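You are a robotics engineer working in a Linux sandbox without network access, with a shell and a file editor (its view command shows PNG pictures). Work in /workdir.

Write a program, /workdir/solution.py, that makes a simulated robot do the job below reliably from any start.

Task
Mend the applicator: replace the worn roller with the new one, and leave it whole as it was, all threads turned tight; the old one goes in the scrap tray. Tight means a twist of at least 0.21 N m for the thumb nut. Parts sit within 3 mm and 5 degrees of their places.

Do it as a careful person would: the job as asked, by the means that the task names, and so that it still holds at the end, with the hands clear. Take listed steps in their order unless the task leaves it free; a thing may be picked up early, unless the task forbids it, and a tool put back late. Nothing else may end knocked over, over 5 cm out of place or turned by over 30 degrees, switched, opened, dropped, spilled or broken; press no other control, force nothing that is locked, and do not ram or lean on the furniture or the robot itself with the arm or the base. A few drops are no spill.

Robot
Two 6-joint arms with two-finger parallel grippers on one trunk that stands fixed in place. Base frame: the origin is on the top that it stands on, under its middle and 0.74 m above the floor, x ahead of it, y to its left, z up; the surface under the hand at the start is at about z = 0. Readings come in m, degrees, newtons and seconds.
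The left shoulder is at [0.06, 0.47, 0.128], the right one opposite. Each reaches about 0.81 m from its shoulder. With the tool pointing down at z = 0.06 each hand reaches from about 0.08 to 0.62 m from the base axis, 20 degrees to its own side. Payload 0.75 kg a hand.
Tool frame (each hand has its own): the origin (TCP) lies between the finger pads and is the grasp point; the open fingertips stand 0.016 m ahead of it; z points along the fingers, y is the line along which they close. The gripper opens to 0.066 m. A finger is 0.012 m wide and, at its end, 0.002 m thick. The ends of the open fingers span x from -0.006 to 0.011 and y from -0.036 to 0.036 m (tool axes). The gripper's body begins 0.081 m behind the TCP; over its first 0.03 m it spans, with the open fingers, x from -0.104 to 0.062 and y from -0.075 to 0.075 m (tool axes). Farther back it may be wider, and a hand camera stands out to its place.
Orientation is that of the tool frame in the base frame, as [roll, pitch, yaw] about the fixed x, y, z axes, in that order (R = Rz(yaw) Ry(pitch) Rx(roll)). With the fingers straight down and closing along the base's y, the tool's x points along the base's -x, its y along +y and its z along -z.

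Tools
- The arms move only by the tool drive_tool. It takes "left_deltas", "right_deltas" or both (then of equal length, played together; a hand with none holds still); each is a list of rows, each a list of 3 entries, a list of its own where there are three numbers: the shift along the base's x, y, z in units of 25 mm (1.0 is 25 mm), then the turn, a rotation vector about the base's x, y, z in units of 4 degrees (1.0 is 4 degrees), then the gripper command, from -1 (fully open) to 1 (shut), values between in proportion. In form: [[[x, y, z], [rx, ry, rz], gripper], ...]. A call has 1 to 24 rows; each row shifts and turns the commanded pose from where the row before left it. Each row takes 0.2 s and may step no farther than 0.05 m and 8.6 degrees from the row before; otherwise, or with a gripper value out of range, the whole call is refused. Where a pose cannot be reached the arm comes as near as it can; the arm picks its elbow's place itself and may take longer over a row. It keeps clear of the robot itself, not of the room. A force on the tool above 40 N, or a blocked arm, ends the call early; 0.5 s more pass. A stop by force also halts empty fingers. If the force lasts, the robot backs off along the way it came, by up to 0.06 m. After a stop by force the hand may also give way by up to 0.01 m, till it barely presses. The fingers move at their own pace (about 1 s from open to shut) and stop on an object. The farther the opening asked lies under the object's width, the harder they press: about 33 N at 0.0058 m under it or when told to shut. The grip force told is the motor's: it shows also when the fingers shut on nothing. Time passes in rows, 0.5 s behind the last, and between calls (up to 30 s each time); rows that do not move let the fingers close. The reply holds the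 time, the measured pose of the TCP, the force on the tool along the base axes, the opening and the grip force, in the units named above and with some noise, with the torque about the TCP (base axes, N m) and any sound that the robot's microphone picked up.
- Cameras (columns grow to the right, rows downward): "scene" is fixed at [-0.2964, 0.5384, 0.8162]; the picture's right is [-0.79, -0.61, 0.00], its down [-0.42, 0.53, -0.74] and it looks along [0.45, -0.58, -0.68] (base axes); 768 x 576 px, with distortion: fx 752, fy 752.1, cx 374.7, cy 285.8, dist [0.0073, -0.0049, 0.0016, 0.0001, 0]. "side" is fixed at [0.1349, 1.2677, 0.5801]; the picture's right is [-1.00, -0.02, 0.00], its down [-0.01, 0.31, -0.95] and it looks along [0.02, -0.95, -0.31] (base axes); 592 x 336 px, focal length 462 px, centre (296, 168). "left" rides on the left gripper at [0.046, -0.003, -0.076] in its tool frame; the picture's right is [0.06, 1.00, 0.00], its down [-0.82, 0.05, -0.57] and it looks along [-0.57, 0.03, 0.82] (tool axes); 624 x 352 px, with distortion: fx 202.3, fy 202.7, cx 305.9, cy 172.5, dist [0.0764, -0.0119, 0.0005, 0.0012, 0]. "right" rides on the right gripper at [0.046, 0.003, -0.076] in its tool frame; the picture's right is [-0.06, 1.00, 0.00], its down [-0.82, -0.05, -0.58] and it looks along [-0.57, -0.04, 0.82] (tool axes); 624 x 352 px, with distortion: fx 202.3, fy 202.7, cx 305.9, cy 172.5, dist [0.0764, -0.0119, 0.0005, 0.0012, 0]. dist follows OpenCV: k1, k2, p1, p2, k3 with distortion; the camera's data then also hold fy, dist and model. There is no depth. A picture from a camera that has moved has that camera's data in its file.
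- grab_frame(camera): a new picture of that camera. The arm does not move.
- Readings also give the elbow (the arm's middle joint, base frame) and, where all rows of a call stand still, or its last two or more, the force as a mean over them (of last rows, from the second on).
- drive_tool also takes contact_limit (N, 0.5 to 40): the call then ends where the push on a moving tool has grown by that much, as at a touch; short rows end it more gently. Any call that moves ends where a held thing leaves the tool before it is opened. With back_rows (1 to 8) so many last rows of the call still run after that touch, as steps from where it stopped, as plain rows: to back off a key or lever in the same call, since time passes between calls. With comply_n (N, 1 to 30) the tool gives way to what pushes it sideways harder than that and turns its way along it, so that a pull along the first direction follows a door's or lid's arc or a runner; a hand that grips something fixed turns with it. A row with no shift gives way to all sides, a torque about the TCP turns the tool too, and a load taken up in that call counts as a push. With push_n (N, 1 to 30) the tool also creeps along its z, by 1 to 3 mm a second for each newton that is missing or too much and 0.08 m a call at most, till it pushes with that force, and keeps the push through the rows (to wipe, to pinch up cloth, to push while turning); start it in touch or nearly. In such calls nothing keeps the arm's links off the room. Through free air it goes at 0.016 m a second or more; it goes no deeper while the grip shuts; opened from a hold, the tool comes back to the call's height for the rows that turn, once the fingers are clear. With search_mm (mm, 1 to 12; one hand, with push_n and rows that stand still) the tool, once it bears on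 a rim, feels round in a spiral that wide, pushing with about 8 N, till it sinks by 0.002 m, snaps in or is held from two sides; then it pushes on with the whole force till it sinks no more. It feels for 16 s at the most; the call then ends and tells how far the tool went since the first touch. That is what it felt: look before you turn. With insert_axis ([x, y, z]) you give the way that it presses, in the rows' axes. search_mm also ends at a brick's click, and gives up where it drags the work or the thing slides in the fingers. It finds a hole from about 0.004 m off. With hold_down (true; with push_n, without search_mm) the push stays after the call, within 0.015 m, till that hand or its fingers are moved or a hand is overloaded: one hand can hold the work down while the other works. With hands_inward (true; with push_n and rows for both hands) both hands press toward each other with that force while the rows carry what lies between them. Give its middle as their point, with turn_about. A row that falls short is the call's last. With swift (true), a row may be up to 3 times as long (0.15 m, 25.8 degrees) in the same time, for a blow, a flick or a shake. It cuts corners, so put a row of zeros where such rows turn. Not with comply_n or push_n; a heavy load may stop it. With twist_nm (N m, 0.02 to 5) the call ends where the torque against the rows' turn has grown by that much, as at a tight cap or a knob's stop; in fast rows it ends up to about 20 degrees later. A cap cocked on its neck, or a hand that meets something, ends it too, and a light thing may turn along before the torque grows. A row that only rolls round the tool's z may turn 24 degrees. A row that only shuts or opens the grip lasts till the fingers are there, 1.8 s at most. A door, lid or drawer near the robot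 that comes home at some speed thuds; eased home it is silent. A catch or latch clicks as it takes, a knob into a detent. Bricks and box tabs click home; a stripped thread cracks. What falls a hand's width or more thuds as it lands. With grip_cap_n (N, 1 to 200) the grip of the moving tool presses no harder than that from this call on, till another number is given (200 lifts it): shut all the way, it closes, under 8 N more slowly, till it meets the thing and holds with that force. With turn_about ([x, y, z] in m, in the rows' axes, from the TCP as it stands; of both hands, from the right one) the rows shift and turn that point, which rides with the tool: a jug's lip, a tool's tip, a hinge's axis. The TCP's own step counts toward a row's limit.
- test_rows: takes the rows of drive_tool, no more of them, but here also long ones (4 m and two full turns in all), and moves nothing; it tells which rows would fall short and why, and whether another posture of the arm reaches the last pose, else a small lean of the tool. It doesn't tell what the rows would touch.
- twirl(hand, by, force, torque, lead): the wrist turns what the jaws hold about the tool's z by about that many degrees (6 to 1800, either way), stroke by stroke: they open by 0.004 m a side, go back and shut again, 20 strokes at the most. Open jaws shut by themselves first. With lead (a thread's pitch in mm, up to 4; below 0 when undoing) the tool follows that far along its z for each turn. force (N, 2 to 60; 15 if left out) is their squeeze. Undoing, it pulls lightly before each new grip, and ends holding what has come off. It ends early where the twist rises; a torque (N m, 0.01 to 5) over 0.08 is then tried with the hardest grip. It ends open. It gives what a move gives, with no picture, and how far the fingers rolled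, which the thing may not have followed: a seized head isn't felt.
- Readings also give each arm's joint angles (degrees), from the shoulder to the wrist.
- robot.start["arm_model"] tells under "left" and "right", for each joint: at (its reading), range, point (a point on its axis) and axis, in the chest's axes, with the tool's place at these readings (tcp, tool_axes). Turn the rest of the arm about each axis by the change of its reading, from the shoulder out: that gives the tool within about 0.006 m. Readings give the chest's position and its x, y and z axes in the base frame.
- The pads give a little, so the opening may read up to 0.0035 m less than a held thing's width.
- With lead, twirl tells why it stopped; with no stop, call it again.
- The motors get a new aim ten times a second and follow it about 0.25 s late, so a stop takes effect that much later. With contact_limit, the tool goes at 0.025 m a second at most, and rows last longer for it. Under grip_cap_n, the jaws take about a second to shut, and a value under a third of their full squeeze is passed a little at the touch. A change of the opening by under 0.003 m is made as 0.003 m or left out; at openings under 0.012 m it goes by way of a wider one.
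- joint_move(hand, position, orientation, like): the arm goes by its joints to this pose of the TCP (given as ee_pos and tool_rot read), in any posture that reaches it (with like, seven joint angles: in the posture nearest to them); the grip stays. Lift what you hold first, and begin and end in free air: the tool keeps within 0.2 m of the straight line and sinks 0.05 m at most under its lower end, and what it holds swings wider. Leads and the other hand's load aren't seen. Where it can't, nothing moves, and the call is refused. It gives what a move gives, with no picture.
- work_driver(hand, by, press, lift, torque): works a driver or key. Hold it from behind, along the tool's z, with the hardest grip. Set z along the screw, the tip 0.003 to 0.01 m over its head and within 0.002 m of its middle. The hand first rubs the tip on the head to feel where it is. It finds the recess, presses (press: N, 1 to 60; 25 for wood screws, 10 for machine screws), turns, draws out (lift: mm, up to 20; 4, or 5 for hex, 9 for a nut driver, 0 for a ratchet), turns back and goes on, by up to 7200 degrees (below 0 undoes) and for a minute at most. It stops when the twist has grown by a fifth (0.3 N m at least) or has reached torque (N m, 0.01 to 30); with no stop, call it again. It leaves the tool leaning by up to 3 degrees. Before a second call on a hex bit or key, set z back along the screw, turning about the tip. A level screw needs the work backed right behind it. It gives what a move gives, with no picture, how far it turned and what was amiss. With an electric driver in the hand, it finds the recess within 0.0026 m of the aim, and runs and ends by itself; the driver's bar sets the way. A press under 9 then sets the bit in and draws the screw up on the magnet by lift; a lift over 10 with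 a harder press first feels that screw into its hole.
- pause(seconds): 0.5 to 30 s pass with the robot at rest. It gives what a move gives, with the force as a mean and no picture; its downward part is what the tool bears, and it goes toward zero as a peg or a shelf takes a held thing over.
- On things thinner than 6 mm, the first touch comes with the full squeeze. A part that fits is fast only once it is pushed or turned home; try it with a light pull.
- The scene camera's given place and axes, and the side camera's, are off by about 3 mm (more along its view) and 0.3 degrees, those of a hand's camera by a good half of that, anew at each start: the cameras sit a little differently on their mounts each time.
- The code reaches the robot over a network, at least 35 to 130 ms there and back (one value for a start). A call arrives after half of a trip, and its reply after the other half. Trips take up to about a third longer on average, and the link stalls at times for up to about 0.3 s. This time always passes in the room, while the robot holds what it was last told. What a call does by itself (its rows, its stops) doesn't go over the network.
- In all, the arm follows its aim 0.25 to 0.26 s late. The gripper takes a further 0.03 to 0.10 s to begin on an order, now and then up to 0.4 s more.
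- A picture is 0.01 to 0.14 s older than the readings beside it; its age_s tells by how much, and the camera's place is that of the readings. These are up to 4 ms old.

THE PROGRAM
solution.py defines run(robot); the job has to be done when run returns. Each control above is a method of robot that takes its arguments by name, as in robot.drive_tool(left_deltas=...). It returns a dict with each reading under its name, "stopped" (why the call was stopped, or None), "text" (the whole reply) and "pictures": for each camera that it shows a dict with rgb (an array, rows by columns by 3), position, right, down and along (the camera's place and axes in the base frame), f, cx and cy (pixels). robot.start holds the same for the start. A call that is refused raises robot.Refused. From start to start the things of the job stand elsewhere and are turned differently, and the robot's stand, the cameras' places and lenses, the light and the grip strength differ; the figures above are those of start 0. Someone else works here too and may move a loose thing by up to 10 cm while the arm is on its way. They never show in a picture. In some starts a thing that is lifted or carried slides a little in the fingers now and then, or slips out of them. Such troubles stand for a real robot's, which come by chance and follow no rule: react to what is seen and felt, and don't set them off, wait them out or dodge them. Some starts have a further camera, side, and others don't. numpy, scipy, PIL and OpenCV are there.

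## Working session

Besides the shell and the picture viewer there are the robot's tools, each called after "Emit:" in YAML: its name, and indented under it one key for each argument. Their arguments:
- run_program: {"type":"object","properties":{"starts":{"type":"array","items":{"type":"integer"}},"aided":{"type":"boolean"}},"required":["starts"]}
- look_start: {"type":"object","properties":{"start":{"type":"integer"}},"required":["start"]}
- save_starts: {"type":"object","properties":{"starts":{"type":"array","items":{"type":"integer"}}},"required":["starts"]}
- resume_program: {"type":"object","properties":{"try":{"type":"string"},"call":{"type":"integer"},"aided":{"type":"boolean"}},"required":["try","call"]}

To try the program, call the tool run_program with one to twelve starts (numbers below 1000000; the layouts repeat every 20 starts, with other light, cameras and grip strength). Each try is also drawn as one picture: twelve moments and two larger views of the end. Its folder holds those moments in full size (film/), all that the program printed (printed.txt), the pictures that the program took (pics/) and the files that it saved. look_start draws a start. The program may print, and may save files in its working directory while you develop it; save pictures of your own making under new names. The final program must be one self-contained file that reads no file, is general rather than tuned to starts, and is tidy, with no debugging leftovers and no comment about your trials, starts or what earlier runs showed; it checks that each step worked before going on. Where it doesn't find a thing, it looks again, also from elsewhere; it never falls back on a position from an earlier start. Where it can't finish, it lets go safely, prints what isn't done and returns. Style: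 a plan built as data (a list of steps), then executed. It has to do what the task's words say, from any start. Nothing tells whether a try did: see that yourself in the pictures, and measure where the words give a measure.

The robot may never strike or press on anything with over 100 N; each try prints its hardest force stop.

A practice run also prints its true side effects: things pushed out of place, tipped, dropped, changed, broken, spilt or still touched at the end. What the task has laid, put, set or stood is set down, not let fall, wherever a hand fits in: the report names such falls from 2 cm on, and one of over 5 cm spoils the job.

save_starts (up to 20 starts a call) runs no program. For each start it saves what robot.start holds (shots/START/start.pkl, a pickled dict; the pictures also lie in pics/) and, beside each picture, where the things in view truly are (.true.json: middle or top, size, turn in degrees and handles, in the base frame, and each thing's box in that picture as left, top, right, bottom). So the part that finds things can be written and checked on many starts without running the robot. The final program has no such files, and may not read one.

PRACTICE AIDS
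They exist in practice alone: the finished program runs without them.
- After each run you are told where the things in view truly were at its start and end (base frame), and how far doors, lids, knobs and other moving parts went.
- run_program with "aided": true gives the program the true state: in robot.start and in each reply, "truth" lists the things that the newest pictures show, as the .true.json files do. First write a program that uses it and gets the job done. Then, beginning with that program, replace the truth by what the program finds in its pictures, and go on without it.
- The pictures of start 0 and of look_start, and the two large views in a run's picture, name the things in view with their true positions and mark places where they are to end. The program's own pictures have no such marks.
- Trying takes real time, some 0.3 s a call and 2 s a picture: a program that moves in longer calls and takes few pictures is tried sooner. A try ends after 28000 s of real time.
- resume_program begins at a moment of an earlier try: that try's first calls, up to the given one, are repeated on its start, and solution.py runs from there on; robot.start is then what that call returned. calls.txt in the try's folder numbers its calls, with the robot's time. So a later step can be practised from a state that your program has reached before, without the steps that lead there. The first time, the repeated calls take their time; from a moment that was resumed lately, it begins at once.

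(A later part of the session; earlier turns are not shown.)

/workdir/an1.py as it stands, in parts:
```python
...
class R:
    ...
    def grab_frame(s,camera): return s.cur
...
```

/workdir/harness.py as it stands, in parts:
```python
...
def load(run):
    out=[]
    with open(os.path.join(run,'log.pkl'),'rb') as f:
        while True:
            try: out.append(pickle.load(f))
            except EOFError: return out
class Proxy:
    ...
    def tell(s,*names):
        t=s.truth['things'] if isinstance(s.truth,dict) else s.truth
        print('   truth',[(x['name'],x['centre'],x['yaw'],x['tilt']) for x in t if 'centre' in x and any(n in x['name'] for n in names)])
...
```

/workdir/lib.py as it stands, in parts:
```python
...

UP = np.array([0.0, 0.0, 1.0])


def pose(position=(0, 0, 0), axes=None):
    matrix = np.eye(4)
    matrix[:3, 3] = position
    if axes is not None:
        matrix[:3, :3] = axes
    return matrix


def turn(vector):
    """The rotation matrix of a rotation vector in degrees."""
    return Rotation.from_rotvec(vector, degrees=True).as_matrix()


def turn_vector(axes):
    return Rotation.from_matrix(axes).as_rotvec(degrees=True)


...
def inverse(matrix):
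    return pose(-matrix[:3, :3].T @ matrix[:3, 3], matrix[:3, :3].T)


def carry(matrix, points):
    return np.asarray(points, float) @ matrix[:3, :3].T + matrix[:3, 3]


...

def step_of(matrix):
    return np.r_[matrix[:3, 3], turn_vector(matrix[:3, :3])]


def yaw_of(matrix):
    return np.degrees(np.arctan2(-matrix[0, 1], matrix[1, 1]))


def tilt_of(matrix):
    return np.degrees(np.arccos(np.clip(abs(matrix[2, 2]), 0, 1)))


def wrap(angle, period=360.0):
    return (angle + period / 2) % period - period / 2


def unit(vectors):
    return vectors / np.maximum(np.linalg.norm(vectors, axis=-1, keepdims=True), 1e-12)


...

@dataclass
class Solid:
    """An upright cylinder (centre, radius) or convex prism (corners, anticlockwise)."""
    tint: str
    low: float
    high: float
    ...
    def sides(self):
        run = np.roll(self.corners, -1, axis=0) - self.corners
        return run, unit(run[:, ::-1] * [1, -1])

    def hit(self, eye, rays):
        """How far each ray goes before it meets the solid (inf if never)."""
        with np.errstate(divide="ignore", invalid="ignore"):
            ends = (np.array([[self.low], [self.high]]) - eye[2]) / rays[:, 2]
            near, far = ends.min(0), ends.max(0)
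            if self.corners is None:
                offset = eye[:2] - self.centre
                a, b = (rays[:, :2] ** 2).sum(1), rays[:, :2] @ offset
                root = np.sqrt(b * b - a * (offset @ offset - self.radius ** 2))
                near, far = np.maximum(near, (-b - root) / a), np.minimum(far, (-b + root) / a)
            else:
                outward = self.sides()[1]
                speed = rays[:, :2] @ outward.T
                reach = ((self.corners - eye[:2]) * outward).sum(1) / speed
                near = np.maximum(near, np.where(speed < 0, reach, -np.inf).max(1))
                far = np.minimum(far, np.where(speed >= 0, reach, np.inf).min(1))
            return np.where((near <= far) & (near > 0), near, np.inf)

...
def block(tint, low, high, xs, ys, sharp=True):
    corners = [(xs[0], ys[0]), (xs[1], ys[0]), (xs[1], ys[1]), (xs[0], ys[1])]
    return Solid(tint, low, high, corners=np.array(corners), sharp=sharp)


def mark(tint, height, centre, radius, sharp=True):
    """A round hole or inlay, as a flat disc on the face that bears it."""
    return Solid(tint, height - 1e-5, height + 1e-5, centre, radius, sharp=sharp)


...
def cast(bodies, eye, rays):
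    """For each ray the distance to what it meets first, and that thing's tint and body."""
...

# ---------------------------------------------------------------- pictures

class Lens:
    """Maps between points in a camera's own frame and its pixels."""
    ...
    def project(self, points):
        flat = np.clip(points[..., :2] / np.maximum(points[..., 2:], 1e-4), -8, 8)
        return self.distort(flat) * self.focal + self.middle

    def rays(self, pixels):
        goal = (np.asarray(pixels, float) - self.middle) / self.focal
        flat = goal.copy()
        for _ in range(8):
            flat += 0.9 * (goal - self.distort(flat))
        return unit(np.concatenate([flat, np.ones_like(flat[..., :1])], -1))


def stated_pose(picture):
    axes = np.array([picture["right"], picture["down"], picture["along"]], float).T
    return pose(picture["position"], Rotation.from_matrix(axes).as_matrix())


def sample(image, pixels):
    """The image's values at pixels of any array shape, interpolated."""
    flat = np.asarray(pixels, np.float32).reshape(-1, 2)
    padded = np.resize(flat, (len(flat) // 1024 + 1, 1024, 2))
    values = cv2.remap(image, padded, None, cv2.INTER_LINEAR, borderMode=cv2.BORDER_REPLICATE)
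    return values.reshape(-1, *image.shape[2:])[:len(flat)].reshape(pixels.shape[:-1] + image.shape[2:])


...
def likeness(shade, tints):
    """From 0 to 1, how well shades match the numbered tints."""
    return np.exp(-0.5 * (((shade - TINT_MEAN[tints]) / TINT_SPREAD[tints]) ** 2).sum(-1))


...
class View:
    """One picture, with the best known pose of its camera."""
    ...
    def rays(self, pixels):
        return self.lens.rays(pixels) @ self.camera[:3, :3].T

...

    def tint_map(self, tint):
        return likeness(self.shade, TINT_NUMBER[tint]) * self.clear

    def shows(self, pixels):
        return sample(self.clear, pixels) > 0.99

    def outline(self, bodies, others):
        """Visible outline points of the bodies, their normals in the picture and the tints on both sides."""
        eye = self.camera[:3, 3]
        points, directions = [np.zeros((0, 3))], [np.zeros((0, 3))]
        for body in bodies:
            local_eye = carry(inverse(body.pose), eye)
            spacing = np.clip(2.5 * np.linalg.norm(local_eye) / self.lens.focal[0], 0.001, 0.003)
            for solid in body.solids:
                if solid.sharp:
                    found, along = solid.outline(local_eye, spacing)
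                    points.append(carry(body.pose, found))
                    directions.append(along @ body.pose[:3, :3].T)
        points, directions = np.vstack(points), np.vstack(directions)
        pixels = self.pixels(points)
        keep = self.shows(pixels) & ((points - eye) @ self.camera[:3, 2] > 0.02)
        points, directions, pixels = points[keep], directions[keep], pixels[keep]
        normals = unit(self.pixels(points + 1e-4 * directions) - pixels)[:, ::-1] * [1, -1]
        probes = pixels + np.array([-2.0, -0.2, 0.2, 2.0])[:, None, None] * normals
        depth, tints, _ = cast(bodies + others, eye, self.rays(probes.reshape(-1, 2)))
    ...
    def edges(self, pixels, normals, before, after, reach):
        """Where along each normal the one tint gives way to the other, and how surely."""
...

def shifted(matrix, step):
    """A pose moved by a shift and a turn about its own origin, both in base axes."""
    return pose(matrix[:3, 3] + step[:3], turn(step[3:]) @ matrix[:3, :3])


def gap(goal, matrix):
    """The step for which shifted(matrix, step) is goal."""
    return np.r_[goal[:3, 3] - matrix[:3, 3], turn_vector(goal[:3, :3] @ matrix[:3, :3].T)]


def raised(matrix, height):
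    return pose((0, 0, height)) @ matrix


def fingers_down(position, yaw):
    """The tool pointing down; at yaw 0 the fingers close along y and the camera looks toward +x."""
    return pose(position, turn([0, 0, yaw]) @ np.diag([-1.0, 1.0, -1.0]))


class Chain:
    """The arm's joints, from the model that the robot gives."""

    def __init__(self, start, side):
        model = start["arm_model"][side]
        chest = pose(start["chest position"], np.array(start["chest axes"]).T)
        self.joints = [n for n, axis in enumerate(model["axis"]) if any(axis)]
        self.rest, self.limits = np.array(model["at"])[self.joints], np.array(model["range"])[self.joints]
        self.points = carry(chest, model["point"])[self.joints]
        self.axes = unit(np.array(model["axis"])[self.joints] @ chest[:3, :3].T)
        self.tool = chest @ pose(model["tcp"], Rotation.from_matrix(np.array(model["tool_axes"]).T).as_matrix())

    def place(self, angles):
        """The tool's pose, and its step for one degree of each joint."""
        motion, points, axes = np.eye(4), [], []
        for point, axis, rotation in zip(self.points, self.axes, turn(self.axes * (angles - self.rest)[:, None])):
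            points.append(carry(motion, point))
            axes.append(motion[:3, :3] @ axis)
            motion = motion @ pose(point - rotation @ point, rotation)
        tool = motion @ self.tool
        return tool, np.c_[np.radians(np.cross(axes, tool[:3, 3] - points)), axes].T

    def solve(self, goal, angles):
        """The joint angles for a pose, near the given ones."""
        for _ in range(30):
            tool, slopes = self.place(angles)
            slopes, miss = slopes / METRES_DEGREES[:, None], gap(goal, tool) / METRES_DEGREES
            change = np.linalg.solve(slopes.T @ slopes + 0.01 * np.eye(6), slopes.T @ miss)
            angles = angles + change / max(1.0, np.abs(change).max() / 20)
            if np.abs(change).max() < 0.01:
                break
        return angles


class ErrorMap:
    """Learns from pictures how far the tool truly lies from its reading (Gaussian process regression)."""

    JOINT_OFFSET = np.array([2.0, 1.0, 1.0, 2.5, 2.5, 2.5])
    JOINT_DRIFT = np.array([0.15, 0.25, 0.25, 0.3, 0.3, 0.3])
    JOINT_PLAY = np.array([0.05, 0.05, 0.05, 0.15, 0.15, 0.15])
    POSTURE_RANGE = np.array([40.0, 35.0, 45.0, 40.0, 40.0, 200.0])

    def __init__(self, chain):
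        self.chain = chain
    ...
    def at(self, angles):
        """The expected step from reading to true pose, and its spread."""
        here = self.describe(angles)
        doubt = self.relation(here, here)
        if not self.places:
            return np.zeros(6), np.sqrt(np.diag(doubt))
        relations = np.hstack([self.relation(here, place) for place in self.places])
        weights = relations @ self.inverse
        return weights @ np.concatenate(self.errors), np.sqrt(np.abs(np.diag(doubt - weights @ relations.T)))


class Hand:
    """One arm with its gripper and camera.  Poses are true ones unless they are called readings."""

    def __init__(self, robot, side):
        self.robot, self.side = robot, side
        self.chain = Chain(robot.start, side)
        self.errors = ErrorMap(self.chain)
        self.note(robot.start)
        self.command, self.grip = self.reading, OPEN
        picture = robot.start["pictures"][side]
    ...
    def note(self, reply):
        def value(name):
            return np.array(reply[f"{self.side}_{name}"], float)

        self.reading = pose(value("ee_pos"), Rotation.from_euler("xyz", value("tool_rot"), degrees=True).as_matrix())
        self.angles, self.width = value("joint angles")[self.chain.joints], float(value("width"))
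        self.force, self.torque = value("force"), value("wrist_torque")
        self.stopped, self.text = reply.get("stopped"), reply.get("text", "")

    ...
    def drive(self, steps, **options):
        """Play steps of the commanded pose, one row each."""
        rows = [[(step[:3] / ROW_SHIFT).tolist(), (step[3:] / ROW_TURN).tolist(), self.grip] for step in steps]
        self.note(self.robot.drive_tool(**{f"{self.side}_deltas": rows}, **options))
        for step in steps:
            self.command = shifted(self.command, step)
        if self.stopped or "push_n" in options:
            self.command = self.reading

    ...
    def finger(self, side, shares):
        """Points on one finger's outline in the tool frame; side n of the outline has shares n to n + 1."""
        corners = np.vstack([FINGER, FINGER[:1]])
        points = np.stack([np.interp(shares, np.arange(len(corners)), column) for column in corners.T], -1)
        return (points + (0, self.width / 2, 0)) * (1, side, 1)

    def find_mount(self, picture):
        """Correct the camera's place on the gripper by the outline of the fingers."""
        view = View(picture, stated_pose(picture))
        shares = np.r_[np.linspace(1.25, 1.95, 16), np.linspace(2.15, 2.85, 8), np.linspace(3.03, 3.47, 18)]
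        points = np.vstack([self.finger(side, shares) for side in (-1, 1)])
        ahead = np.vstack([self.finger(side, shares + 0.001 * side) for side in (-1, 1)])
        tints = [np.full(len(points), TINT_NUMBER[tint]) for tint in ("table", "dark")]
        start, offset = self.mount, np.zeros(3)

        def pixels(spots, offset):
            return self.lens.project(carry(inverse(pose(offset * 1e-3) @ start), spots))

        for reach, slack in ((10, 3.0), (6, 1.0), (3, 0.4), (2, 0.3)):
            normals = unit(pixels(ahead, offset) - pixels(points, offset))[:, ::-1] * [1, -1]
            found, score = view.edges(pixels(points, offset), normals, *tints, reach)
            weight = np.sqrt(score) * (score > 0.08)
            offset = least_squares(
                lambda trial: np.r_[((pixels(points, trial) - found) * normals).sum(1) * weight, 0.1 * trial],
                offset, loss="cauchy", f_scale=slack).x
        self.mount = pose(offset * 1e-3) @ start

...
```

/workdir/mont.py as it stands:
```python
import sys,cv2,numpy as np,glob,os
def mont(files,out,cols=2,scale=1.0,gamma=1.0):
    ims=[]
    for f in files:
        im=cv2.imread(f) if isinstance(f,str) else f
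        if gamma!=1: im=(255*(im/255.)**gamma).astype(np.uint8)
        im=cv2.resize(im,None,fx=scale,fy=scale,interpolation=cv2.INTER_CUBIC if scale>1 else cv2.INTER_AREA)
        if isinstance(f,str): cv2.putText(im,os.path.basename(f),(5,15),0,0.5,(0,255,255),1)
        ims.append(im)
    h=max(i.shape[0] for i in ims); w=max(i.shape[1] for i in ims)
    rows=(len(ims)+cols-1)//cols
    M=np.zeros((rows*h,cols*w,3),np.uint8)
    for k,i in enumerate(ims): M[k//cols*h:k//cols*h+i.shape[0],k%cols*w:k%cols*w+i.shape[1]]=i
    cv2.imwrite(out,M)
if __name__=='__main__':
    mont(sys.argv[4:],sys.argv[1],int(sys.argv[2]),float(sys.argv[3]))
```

```bash
cd /workdir && python3 - <<'E'
import json
for s in range(20):
    th=json.load(open(f'shots/{s}/pics/000_scene.true.json'))['things']
    g=lambda n,f=lambda t:True:[ (t['centre'][:2],t['yaw']) for t in th if t['name']==n and 'centre' in t and f(t)]
    print(s,g('side plate')[0][0][0],'roller',g('roller',lambda t:t['centre'][2]<.04),'tray',g('scrap tray'),'leaf',g('leaflet'), [t['name'] for t in th if 'tray' in t['name']])
E
python3 mont.py view/m.png 4 0.6 shots/{1,4,9,12,15,19,11,13}/pics/000_scene.png
```

```text
0 0.18 roller [([0.332, 0.112], 179.0)] tray [([0.2, 0.215], -90.0)] leaf [([0.507, -0.101], -82.0)] ['scrap tray', 'scrap tray']
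1 0.18 roller [([0.069, -0.233], 70.0)] tray [([0.24, 0.128], 109.0)] leaf [([0.482, -0.044], -96.0)] ['scrap tray', 'scrap tray']
2 0.18 roller [([0.247, 0.054], 32.0)] tray [([0.2, 0.215], -90.0)] leaf [([0.496, -0.083], -95.0)] ['scrap tray', 'scrap tray']
3 0.18 roller [([0.072, -0.067], -106.0)] tray [([0.193, 0.175], 100.0)] leaf [([0.542, -0.207], -86.0)] ['scrap tray', 'scrap tray']
4 0.18 roller [([0.086, 0.009], -77.0)] tray [([0.187, 0.175], -80.0)] leaf [([0.531, -0.267], -85.0)] ['scrap tray', 'scrap tray']
5 0.18 roller [([0.078, -0.25], -67.0)] tray [([0.2, 0.215], -90.0)] leaf [([0.477, -0.075], -83.0)] ['scrap tray', 'scrap tray']
6 0.18 roller [([0.083, -0.213], 70.0)] tray [([0.2, 0.215], -90.0)] leaf [([0.53, -0.178], -77.0)] ['scrap tray', 'scrap tray']
7 0.18 roller [([0.16, 0.072], -175.0)] tray [([0.2, 0.215], -90.0)] leaf [([0.448, -0.041], -89.0)] ['scrap tray', 'scrap tray']
8 0.18 roller [([0.096, 0.014], 87.0)] tray [([0.2, 0.215], -90.0)] leaf [([0.49, -0.171], -84.0)] ['scrap tray', 'scrap tray']
9 0.18 roller [([0.265, 0.058], 141.0)] tray [([0.182, 0.184], 12.0)] leaf [([0.485, -0.157], -74.0)] ['scrap tray', 'scrap tray']
10 0.13 roller [([0.138, 0.098], -102.0)] tray [([0.15, 0.215], -90.0)] leaf [([0.477, -0.107], -81.0)] ['scrap tray', 'scrap tray']
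11 0.18 roller [([0.105, 0.049], -158.0)] tray [([0.2, 0.215], -90.0)] leaf [([0.477, -0.137], -82.0)] ['scrap tray', 'scrap tray']
12 0.18 roller [([0.286, 0.1], -118.0)] tray [([0.2, 0.215], -90.0)] leaf [([0.489, -0.177], -76.0)] ['scrap tray', 'scrap tray']
13 0.18 roller [([0.104, 0.036], -18.0)] tray [([0.159, 0.152], -94.0)] leaf [([0.521, -0.162], -84.0)] ['scrap tray', 'scrap tray']
14 0.18 roller [([0.104, -0.183], -30.0)] tray [] leaf [([0.479, -0.094], -83.0)] ['scrap tray']
15 0.13 roller [([0.067, 0.078], -110.0)] tray [([0.15, 0.215], -90.0)] leaf [([0.448, -0.144], -76.0)] ['scrap tray', 'scrap tray']
16 0.18 roller [([0.074, -0.242], 127.0)] tray [([0.212, 0.127], 88.0)] leaf [([0.495, -0.137], -81.0)] ['scrap tray', 'scrap tray']
17 0.18 roller [([0.233, 0.087], 25.0)] tray [([0.2, 0.215], -90.0)] leaf [([0.479, -0.043], -71.0)] ['scrap tray', 'scrap tray']
18 0.18 roller [([0.096, 0.034], 115.0)] tray [] leaf [([0.542, -0.071], -98.0)] ['scrap tray']
19 0.18 roller [([0.158, 0.103], 145.0)] tray [([0.2, 0.215], -90.0)] leaf [([0.532, -0.189], -88.0)] ['scrap tray', 'scrap tray']
```

View /workdir/view/m.png

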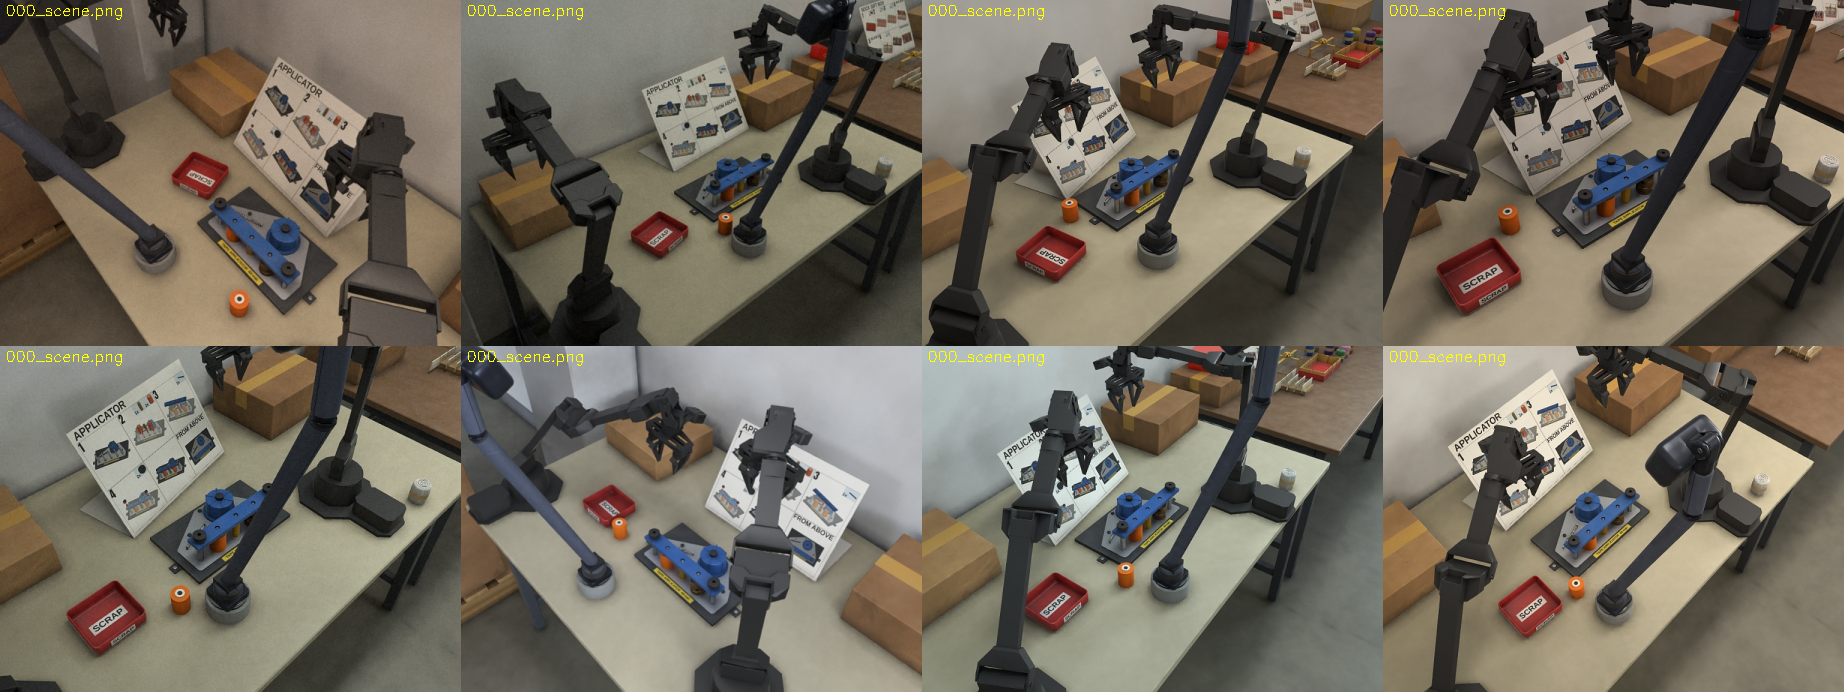

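```bash
cd /workdir && cp -r src src_v0 && cp lib.py lib_v0.py && python3 - <<'E'
s=open('src/b_geom.py').read()
s=s.replace('''    def hit(self, eye, rays):
        """How far each ray''','''    def distance(self, points):
        """How far the points lie outside the solid; below zero within it."""
        if self.corners is None:
            aside = np.linalg.norm(points[..., :2] - self.centre, axis=-1) - self.radius
        else:
            outward = self.sides()[1]
            aside = (points[..., :2] @ outward.T - (self.corners * outward).sum(1)).max(-1)
        return np.maximum(aside, np.maximum(self.low - points[..., 2], points[..., 2] - self.high))

    def hit(self, eye, rays):
        """How far each ray''')
s=s.replace('''@dataclass
class Body:
    solids: list
    pose: np.ndarray
''','''@dataclass(eq=False)
class Body:
    solids: list
    pose: np.ndarray

    def distance(self, points):
        local = carry(inverse(self.pose), points)
        return np.min([solid.distance(local) for solid in self.solids], axis=0)


def clearance(bodies, points):
    return np.min([body.distance(points) for body in bodies], axis=0)
''')
s=s.replace('''def step_of(matrix):
    return np.r_[matrix[:3, 3], turn_vector(matrix[:3, :3])]
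''','''def shifted(matrix, step):
    """A pose moved by a shift and a turn about its own origin, both in base axes."""
    return pose(matrix[:3, 3] + step[:3], turn(step[3:]) @ matrix[:3, :3])


def gap(goal, matrix):
    """The step for which shifted(matrix, step) is goal."""
    return np.r_[goal[:3, 3] - matrix[:3, 3], turn_vector(goal[:3, :3] @ matrix[:3, :3].T)]


def raised(matrix, height):
    return pose((0, 0, height)) @ matrix


def spun(matrix, angle):
    """A pose turned about the vertical through its origin."""
    return shifted(matrix, np.r_[0, 0, 0, 0, 0, angle])


def apart(first, second):
    return np.linalg.norm(first[:3, 3] - second[:3, 3])
''')
s=s.replace("np.clip(abs(matrix[2, 2]), 0, 1)","np.clip(matrix[2, 2], -1, 1)")
s=s.replace("UP = np.array([0.0, 0.0, 1.0])\n","UP = np.array([0.0, 0.0, 1.0])\nMM_DEGREES = np.array([1e-3, 1e-3, 1e-3, 1.0, 1.0, 1.0])\n")
open('src/b_geom.py','w').write(s)
E
cat > src/b2_model.py <<'E'

# ---------------------------------------------------------------- what the things look like

TINTS = {   # brightness, warmth and greenness relative to the table, and the spread of each
    "table": ((-0.05, 0.0, 0.0), (0.3, 0.022, 0.013)),
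    "board": ((-0.85, -0.068, -0.017), (0.25, 0.028, 0.015)),
    "grey": ((-0.25, -0.076, -0.02), (0.35, 0.028, 0.015)),
    "dark": ((-1.25, -0.055, -0.017), (0.45, 0.035, 0.015)),
    "hole": ((-2.0, -0.08, -0.02), (0.7, 0.15, 0.04)),
    "blue": ((-0.55, -0.31, -0.063), (0.5, 0.08, 0.022)),
    "yellow": ((-0.3, 0.21, 0.083), (0.3, 0.06, 0.03)),
    "orange": ((-0.65, 0.44, -0.05), (0.5, 0.075, 0.025)),
    "white": ((0.2, -0.02, -0.019), (0.3, 0.05, 0.018)),
    "steel": ((-0.6, -0.07, -0.02), (0.7, 0.04, 0.018)),
    "brass": ((-1.0, 0.27, 0.048), (0.5, 0.09, 0.025)),
    "brown": ((-1.3, 0.135, 0.004), (0.5, 0.055, 0.02)),
    "red": ((-0.85, 0.31, -0.17), (0.45, 0.1, 0.05)),
}
TINT_NUMBER = {name: number for number, name in enumerate(TINTS)}
TINT_MEAN, TINT_SPREAD = np.array(list(TINTS.values()), np.float32).transpose(1, 0, 2)
SHADE_WEIGHT = np.array([1.0, 4.0, 4.0], np.float32)
EDGE_NOISE = 0.7    # pixels

STUD_Y, PIN_Y = 0.115, 0.06             # from the middle of the applicator, along its row of pins
ROLLER_SEAT, PLATE_SEAT, NUT_SEAT = 0.019, 0.078, 0.088
PIN_TOP, STUD_TOP = 0.086, 0.096
THREAD_PITCH = 0.00125


@dataclass
class Kind:
    """A sort of thing: its solids, with the origin under its middle, and how it is held."""
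    solids: list
    tint: str               # the colour by which it is sought
    size: tuple
    round: bool = False
    hold: float = 0.0       # height of the tool point over its foot

    def footprint(self):
        """Points along its foot, and how far it reaches out beyond them."""
        radius = min(self.size[:2]) / 2
        along = np.linspace(-1, 1, 1 if self.round else 13)[:, None] * (0, self.size[1] / 2 - radius / 2, 0)
        return along * (not self.round), radius


def roller_kind(tint):
    solids = [Solid(tint, 0.0, 0.056, radius=0.0206), mark("white", 0.056, (0.0, 0.0), 0.0115),
              mark("hole", 0.05602, (0.0, 0.0), 0.0055)]
    return Kind(solids, tint, (0.042, 0.042, 0.056), round=True, hold=0.044)


ROLLER, WORN_ROLLER = roller_kind("orange"), roller_kind("brown")
NUT = Kind([Solid("dark", 0.0, 0.006, radius=0.009, sharp=False), Solid("dark", 0.006, 0.018, radius=0.0152),
            mark("hole", 0.018, (0.0, 0.0), 0.004)], "dark", (0.031, 0.031, 0.018), round=True, hold=0.0205)
PLATE = Kind([block("blue", 0.0, 0.01, (-0.02, 0.02), (-0.135, 0.135)),
              *[mark("hole", 0.01, (0.0, y), 0.0056) for y in (-PIN_Y, 0.0, PIN_Y)],
              *[mark("hole", 0.01, (0.0, y), 0.0046, sharp=False) for y in (-STUD_Y, STUD_Y)]],
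             "blue", (0.04, 0.27, 0.01), hold=0.0175)
TRAY_FLOOR = 0.004
TRAY = Kind([block("red", 0.0, TRAY_FLOOR, (-0.06, 0.06), (-0.065, 0.065)),
             *[block("red", 0.0, 0.035, xs, (-0.065, 0.065)) for xs in ((-0.06, -0.056), (0.056, 0.06))],
             *[block("red", 0.0, 0.035, (-0.06, 0.06), ys) for ys in ((-0.065, -0.061), (0.061, 0.065))]],
            "red", (0.12, 0.13, 0.035))
FRAME = [
    block("board", 0.0, 0.012, (-0.0443, 0.1446), (-0.1594, 0.1594)),
    block("board", 0.0, 0.0045, (0.0186, 0.0421), (-0.1819, 0.1819)),
    block("yellow", 0.012, 0.0122, (-0.0424, -0.028), (-0.0752, 0.0752)),
    Solid("grey", 0.012, 0.0167, corners=np.array(
        [(-0.0247, -0.139), (0.031, -0.139), (0.135, -0.0749), (0.135, 0.0202), (0.0605, 0.139), (-0.0247, 0.139)])),
    Solid("blue", 0.0167, 0.0216, (0.0881, -0.028), 0.0438),
    Solid("blue", 0.0216, 0.063, (0.0881, -0.028), 0.0356),
    Solid("dark", 0.063, 0.0738, (0.0881, -0.028), 0.0107),
    Solid("brass", ROLLER_SEAT, ROLLER_SEAT + 0.056, (0.0, 0.0), 0.0105, sharp=False),
    *[Solid("steel", 0.0167, PLATE_SEAT, (0.0, y), 0.008, sharp=False) for y in (-STUD_Y, STUD_Y)],
    *[Solid("steel", PLATE_SEAT, STUD_TOP, (0.0, y), 0.004, sharp=False) for y in (-STUD_Y, STUD_Y)],
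    *[Solid("steel", 0.0167, PIN_TOP, (0.0, y), 0.005, sharp=False) for y in (-PIN_Y, 0.0, PIN_Y)],
]

TRUNK = [Solid("grey", 0.0, 0.04, radius=0.047, sharp=False), Solid("dark", 0.04, 0.075, radius=0.04, sharp=False),
         Solid("dark", 0.075, 0.7, radius=0.022, sharp=False)]
ARM_BASE = [Solid("dark", 0.0, 0.015, radius=0.1, sharp=False), Solid("dark", 0.015, 0.16, radius=0.055, sharp=False),
            block("dark", 0.0, 0.05, (-0.19, -0.05), (-0.06, 0.06), sharp=False)]

# The outline of the finger on the tool's +y side, with y counted from its pad; its second to
# fourth sides are exact, the rest only covers what the finger hides.
FINGER = np.array([(0.022, 0.09, -0.043), (0.0168, 0.024, -0.0305), (0.0084, 0.0, 0.016), (-0.002, 0.0, 0.016),
                   (-0.0288, 0.0075, -0.058), (-0.029, 0.2, -0.06)])
FINGER_REACH = 0.016    # from the tool point to the fingertips


def gripper_points(opening):
    """Points on the fingers and the gripper's body, in the tool frame."""
    fingers = [(x, side * (opening / 2 + y), FINGER_REACH - rise)
               for rise in (0.0, 0.012, 0.025, 0.04, 0.055, 0.075) for side in (-1, 1)
               for x in np.linspace(-0.006 - 0.33 * rise, 0.011 + 0.15 * rise, 3) for y in (0.0, 0.003 + 0.42 * rise)]
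    body = [(x, y, -0.081) for x in np.linspace(-0.104, 0.062, 9) for y in np.linspace(-0.075, 0.075, 7)]
    return np.array(fingers + body)
E
python3 - <<'E'
s=open('/workdir/src/c_view.py').read()
s=s.replace('''    def tint_map(self, tint):
        return likeness(self.shade, TINT_NUMBER[tint]) * self.clear

    def shows(self, pixels):
        return sample(self.clear, pixels) > 0.99
''','''    def shows(self, pixels):
        return sample(self.clear, pixels) > 0.99

    def probe(self, points, bodies):
        """For each point the picture's shade there, the tint that the bodies would show, and whether it is in view."""
        eye, pixels = self.camera[:3, 3], self.pixels(points)
        seen = self.shows(pixels) & ((points - eye) @ self.camera[:3, 2] > 0.02)
        tints = np.zeros(len(points), int)
        tints[seen] = cast(bodies, eye, unit(points[seen] - eye))[1]
        return sample(self.shade, pixels), tints, seen

    def agreement(self, body, others):
        """The share of the body's visible pixels that have the colours they should."""
        pixels = self.pixels(carry(body.pose, np.mgrid[-1:2:2, -1:2:2, 0:2].reshape(3, -1).T * body.extent()))
        low, high = np.clip([pixels.min(0), pixels.max(0)], 1, self.lens.size - 2)
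        pitch = max(1.0, np.sqrt(np.prod(high - low) / 3000))
        pixels = np.mgrid[low[0]:high[0] + 0.1:pitch, low[1]:high[1] + 0.1:pitch].reshape(2, -1).T
        _, tints, owner = cast([body] + others, self.camera[:3, 3], self.rays(pixels))
        own = (owner == 0) & self.shows(pixels)
        return (likeness(sample(self.shade, pixels), tints)[own] > 0.05).sum() / (own.sum() + 10)
''')
open('/workdir/src/c_view.py','w').write(s)
s=open('/workdir/src/b_geom.py').read()
s=s.replace('''    def distance(self, points):
        local = carry''','''    def extent(self):
        """How far it reaches from its origin along x, y and z."""
        return np.max([np.r_[np.abs(solid.centre) + solid.radius if solid.corners is None
                             else np.abs(solid.corners).max(0), solid.high] for solid in self.solids], axis=0)

    def distance(self, points):
        local = carry''')
open('/workdir/src/b_geom.py','w').write(s)
E
cat > src/d_hand.py <<'E'

# ---------------------------------------------------------------- one arm

FULL_OPENING, SHUT = 0.066, 0.0
ROW_SHIFT, ROW_TURN, MOST_ROWS = 0.025, 4.0, 24
STILL = np.zeros(6)


class Trouble(Exception):
    """A step did not go as it should."""


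def fingers_down(position, yaw):
    """The tool pointing down; at yaw 0 the fingers close along y and the camera looks toward +x."""
    return pose(position, turn([0, 0, yaw]) @ np.diag([-1.0, 1.0, -1.0]))


class Chain:
    """The arm's joints, from the model that the robot gives."""

    LEAST_ELBOW = 28.0      # degrees; straighter than this the arm is hard to steer

    def __init__(self, start, side):
        model = start["arm_model"][side]
        chest = pose(start["chest position"], np.array(start["chest axes"]).T)
        self.joints = [n for n, axis in enumerate(model["axis"]) if any(axis)]
        self.rest, self.limits = np.array(model["at"])[self.joints], np.array(model["range"])[self.joints]
        self.points = carry(chest, model["point"])[self.joints]
        self.axes = unit(np.array(model["axis"])[self.joints] @ chest[:3, :3].T)
        self.tool = chest @ pose(model["tcp"], Rotation.from_matrix(np.array(model["tool_axes"]).T).as_matrix())
        self.shoulder = self.points[0, :2]

    def place(self, angles):
        """The tool's pose, and its step for one degree of each joint."""
        motion, points, axes = np.eye(4), [], []
        for point, axis, rotation in zip(self.points, self.axes, turn(self.axes * (angles - self.rest)[:, None])):
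            points.append(carry(motion, point))
            axes.append(motion[:3, :3] @ axis)
            motion = motion @ pose(point - rotation @ point, rotation)
        tool = motion @ self.tool
        return tool, np.c_[np.radians(np.cross(axes, tool[:3, 3] - points)), axes].T

    def bearing(self, tool):
        return np.degrees(np.arctan2(*(tool[:2, 3] - self.shoulder)[::-1]))

    def solve(self, goal):
        """The joint angles for a pose, with the elbow up."""
        swing = wrap(self.bearing(goal) - self.bearing(self.tool))
        angles = np.array([self.rest[0] + swing, 0.0, 90.0, 0.0, 90.0, self.rest[5] + swing])
        angles[5] -= yaw_of(goal) - yaw_of(self.tool)
        for _ in range(30):
            tool, slopes = self.place(angles)
            slopes, miss = slopes / MM_DEGREES[:, None], gap(goal, tool) / MM_DEGREES
            change = np.linalg.solve(slopes.T @ slopes + 0.01 * np.eye(6), slopes.T @ miss)
            angles = angles + change / max(1.0, np.abs(change).max() / 20)
            if np.abs(change).max() < 0.01:
                break
        return wrap(angles)

    def allows(self, goal):
        angles = self.solve(goal)
        within = (angles > self.limits[:, 0] + 5).all() and (angles < self.limits[:, 1] - 5).all()
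        return within and angles[2] > self.LEAST_ELBOW and apart(goal, self.place(angles)[0]) < 0.001


class ErrorMap:
    """Learns from pictures how far the tool truly lies from its reading (Gaussian process regression)."""

    JOINT_OFFSET = np.array([2.0, 1.0, 1.0, 2.5, 2.5, 2.5])
    JOINT_DRIFT = np.array([0.15, 0.25, 0.25, 0.3, 0.3, 0.3])
    JOINT_PLAY = np.array([0.05, 0.05, 0.05, 0.15, 0.15, 0.15])
    POSTURE_RANGE = np.array([40.0, 35.0, 45.0, 40.0, 40.0, 200.0])

    def __init__(self, chain):
        self.chain = chain
        self.places, self.errors = [], np.zeros(0)
        self.relations = self.weights = np.zeros((0, 0))

    def describe(self, angles):
        tool, slopes = self.chain.place(angles)
        return angles, slopes, tool[:3, :3], len(self.places)

    def relation(self, first, second):
        likeness_of_postures = np.exp(-0.5 * (((first[0] - second[0]) / self.POSTURE_RANGE) ** 2).sum())
        joints = self.JOINT_OFFSET ** 2 + self.JOINT_DRIFT ** 2 * likeness_of_postures
        joints = joints + self.JOINT_PLAY ** 2 * np.exp(-abs(first[3] - second[3]) / 4)
        result = first[1] * joints @ second[1].T
        result[:3, :3] += 0.005 ** 2 * np.eye(3) + 0.001 ** 2 * first[2] @ second[2].T
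        result[3:, 3:] += 0.3 ** 2 * np.eye(3) + 0.3 ** 2 * first[2] @ second[2].T
        return result

    def relations_to(self, here):
        return np.hstack([np.zeros((6, 0))] + [self.relation(here, place) for place in self.places])

    def add(self, angles, error, doubt):
        here = self.describe(angles)
        border = self.relations_to(here)
        self.relations = np.block([[self.relations, border.T], [border, self.relation(here, here) + doubt]])
        self.places.append(here)
        self.errors = np.r_[self.errors, error]
        self.weights = np.linalg.inv(self.relations)

    def at(self, angles):
        """The expected step from reading to true pose, and its spread."""
        here = self.describe(angles)
        relations = self.relations_to(here)
        shares = relations @ self.weights
        return shares @ self.errors, np.sqrt(np.abs(np.diag(self.relation(here, here) - shares @ relations.T)))


class Hand:
    """One arm with its gripper and camera.  Poses are true ones unless they are called readings."""

    def __init__(self, robot, side):
        self.robot, self.side = robot, side
        self.chain = Chain(robot.start, side)
        self.errors = ErrorMap(self.chain)
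        self.load = self.held = None        # the part that it holds, and that part's pose in the tool frame
        self.note(robot.start)
        self.command, self.opening = self.reading, FULL_OPENING
        picture = robot.start["pictures"][side]
        self.lens, self.mount = Lens(picture), inverse(self.reading) @ stated_pose(picture)
        self.find_mount(picture)

    def note(self, reply):
        def value(name):
            return np.array(reply[f"{self.side}_{name}"], float)

        self.reading = pose(value("ee_pos"), Rotation.from_euler("xyz", value("tool_rot"), degrees=True).as_matrix())
        self.angles, self.width = value("joint angles")[self.chain.joints], float(value("width"))
        self.force, self.twist = value("force"), value("wrist_torque")[2]
        self.stopped = reply.get("stopped")
        self.update_tool()

    def update_tool(self):
        self.tool = shifted(self.reading, self.errors.at(self.angles)[0])
        if self.load:
            self.load.pose = self.tool @ self.held

    def reading_for(self, goal):
        reading = goal
        for _ in range(2):
            reading = shifted(goal, -self.errors.at(self.chain.solve(reading))[0])
        return reading

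    def angles_for(self, goal):
        return self.chain.solve(self.reading_for(goal))

    def reaches(self, goal):
        return self.chain.allows(self.reading_for(goal))

    def wound(self, goal, angle):
        """The goal spun so that the last joint stands at the angle."""
        return spun(goal, self.angles_for(goal)[5] - angle)

    # -- moving

    def drive(self, steps, **options):
        """Play steps of the commanded pose, one row each.  Without options, any stop is trouble."""
        grip = 1 - 2 * self.opening / FULL_OPENING
        for first in range(0, len(steps), MOST_ROWS):
            batch = steps[first:first + MOST_ROWS]
            rows = [[(step[:3] / ROW_SHIFT).tolist(), (step[3:] / ROW_TURN).tolist(), grip] for step in batch]
            self.note(self.robot.drive_tool(**{f"{self.side}_deltas": rows}, **options))
            for step in batch:
                self.command = shifted(self.command, step)
            if self.stopped or "push_n" in options:
                self.command = self.reading
            if self.stopped and not options:
                raise Trouble(f"the {self.side} hand was {self.stopped}")

    def follow(self, goals, pace=0.03):
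        """Go through the poses on straight lines, in rows no longer than pace."""
        steps, command = [], self.command
        for goal in map(self.reading_for, goals):
            step, command = gap(goal, command), goal
            count = int(np.ceil(max(np.linalg.norm(step[:3]) / pace, np.linalg.norm(step[3:]) / 8.4, 1e-9)))
            steps += [step / count] * count
        self.drive(steps)
        if (np.abs(gap(self.command, self.reading) / MM_DEGREES) > (15, 15, 25, 6, 6, 6)).any():
            raise Trouble(f"the {self.side} hand fell short")

    def swing(self, goal):
        """Go to a pose through free air by the joints, which also makes the commanded pose known."""
        reading = self.reading_for(goal)
        angles = np.zeros(7)
        angles[self.chain.joints] = self.chain.solve(reading)
        self.note(self.robot.joint_move(
            hand=self.side, position=reading[:3, 3].tolist(), like=angles.tolist(),
            orientation=Rotation.from_matrix(reading[:3, :3]).as_euler("xyz", degrees=True).tolist()))
        self.command = reading

    def miss(self, goal):
        """The step to the goal, for the foot of what the hand holds or else for its tool point."""
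        point = self.held if self.load else np.eye(4)
        return gap(goal @ point, self.tool @ point)

    def creep(self, goal, stride=0.007, limit=10.0):
        """Go up or down to a pose in short steps that also make up for drift.  False if the way is blocked."""
        way, idle = np.sign(self.miss(goal)[2]), None
        for _ in range(int(abs(self.miss(goal)[2]) / stride) + 7):
            step, height = self.miss(goal), self.tool[2, 3]
            if way * step[2] < 0.001:
                return True
            step[2] = way * min(stride, 0.8 * way * step[2] + 0.0003)
            self.drive([step * (0.8, 0.8, 1.0, 0.3, 0.3, 0.5)])
            idle = self.force[2] if idle is None else idle
            if way * (idle - self.force[2]) > limit and (self.tool[2, 3] - height) / step[2] < 0.6:
                return False
        return False

    def align(self, goal, slack, lever=0.0):
        """Trim the place on its level, and the yaw by its effect at the lever's end."""
        for _ in range(6):
            step = self.miss(goal)
            aside, swung = np.hypot(*step[:2]), abs(np.radians(step[5])) * lever
            if max(aside, swung) < slack and step[2] < 0.002:
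                break
            step[:2] *= 0.8 * (aside > slack / 2)
            step[2] = max(step[2], 0.0)
            step[3:] *= (0.0, 0.0, 0.7 * (swung > slack))
            self.drive([step])

    def set_opening(self, opening):
        self.opening = opening
        self.drive([STILL])

    def roll(self, angle, rise=0.0, pace=23.9, **options):
        """Turn about the tool's own axis, anticlockwise from above."""
        count = int(np.ceil(abs(angle) / pace))
        self.drive([np.r_[0, 0, rise, -angle * self.command[:3, 2]] / count] * count, **options)

    # -- seeing

    def finger(self, side, shares):
        """Points on one finger's outline in the tool frame; side n of the outline has shares n to n + 1."""
        corners = np.vstack([FINGER, FINGER[:1]])
        points = np.stack([np.interp(shares, np.arange(len(corners)), column) for column in corners.T], -1)
        return (points + (0, self.width / 2, 0)) * (1, side, 1)

    def find_mount(self, picture):
        """Correct the camera's place on the gripper by the outline of the fingers."""
        view = View(picture, stated_pose(picture))
        shares = np.r_[np.linspace(1.25, 1.95, 16), np.linspace(2.15, 2.85, 8), np.linspace(3.03, 3.47, 18)]
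        points = np.vstack([self.finger(side, shares) for side in (-1, 1)])
        ahead = np.vstack([self.finger(side, shares + 0.001 * side) for side in (-1, 1)])
        tints = [np.full(len(points), TINT_NUMBER[tint]) for tint in ("table", "dark")]
        start, offset = self.mount, np.zeros(3)

        def pixels(spots, offset):
            return self.lens.project(carry(inverse(pose(offset * 1e-3) @ start), spots))

        for reach, slack in ((10, 3.0), (6, 1.0), (3, 0.4), (2, 0.3)):
            normals = unit(pixels(ahead, offset) - pixels(points, offset))[:, ::-1] * [1, -1]
            found, score = view.edges(pixels(points, offset), normals, *tints, reach)
            weight = np.sqrt(score) * (score > 0.08)
            offset = least_squares(
                lambda trial: np.r_[((pixels(points, trial) - found) * normals).sum(1) * weight, 0.1 * trial],
                offset, loss="cauchy", f_scale=slack).x
        self.mount = pose(offset * 1e-3) @ start

    def view(self):
        picture = self.robot.grab_frame(camera=self.side)["pictures"][self.side]
        hidden = np.zeros(picture["rgb"].shape[:2], np.uint8)
        for side in (-1, 1):
            outline = carry(inverse(self.mount), self.finger(side, np.arange(0, len(FINGER), 0.125)))
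            cv2.fillPoly(hidden, [np.rint(self.lens.project(outline)).astype(np.int32)], 1)
        return View(picture, self.tool @ self.mount, cv2.dilate(hidden, np.ones((5, 5), np.uint8)))

    def sight(self, view, fixed, others):
        """Find the hand's true pose from bodies whose place is known.  False if the picture doesn't tell."""
        spread = 1.5 * self.errors.at(self.angles)[1] + MM_DEGREES * (1.5, 1.5, 1.5, 0.5, 0.5, 0.5)
        fit = view.fit(fixed, others, pose(self.tool[:3, 3]), spread, by_camera=True)
        sure = fit.edges >= 60 and fit.share >= 0.6
        if sure:
            self.errors.add(self.angles, gap(view.camera @ inverse(self.mount), self.reading), fit.doubt)
            self.update_tool()
        view.camera = self.tool @ self.mount
        return sure
E
grep -n "solve\b" src/*.py | head -20
```

```text
src/c_view.py:241:                step = step - spread * np.linalg.solve(sureness, slopes.T @ (trust * miss) + step / spread)
src/d_hand.py:46:    def solve(self, goal):
src/d_hand.py:54:            change = np.linalg.solve(slopes.T @ slopes + 0.01 * np.eye(6), slopes.T @ miss)
src/d_hand.py:61:        angles = self.solve(goal)
src/d_hand.py:143:            reading = shifted(goal, -self.errors.at(self.chain.solve(reading))[0])
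src/d_hand.py:147:        return self.chain.solve(self.reading_for(goal))
src/d_hand.py:187:        angles[self.chain.joints] = self.chain.solve(reading)
```

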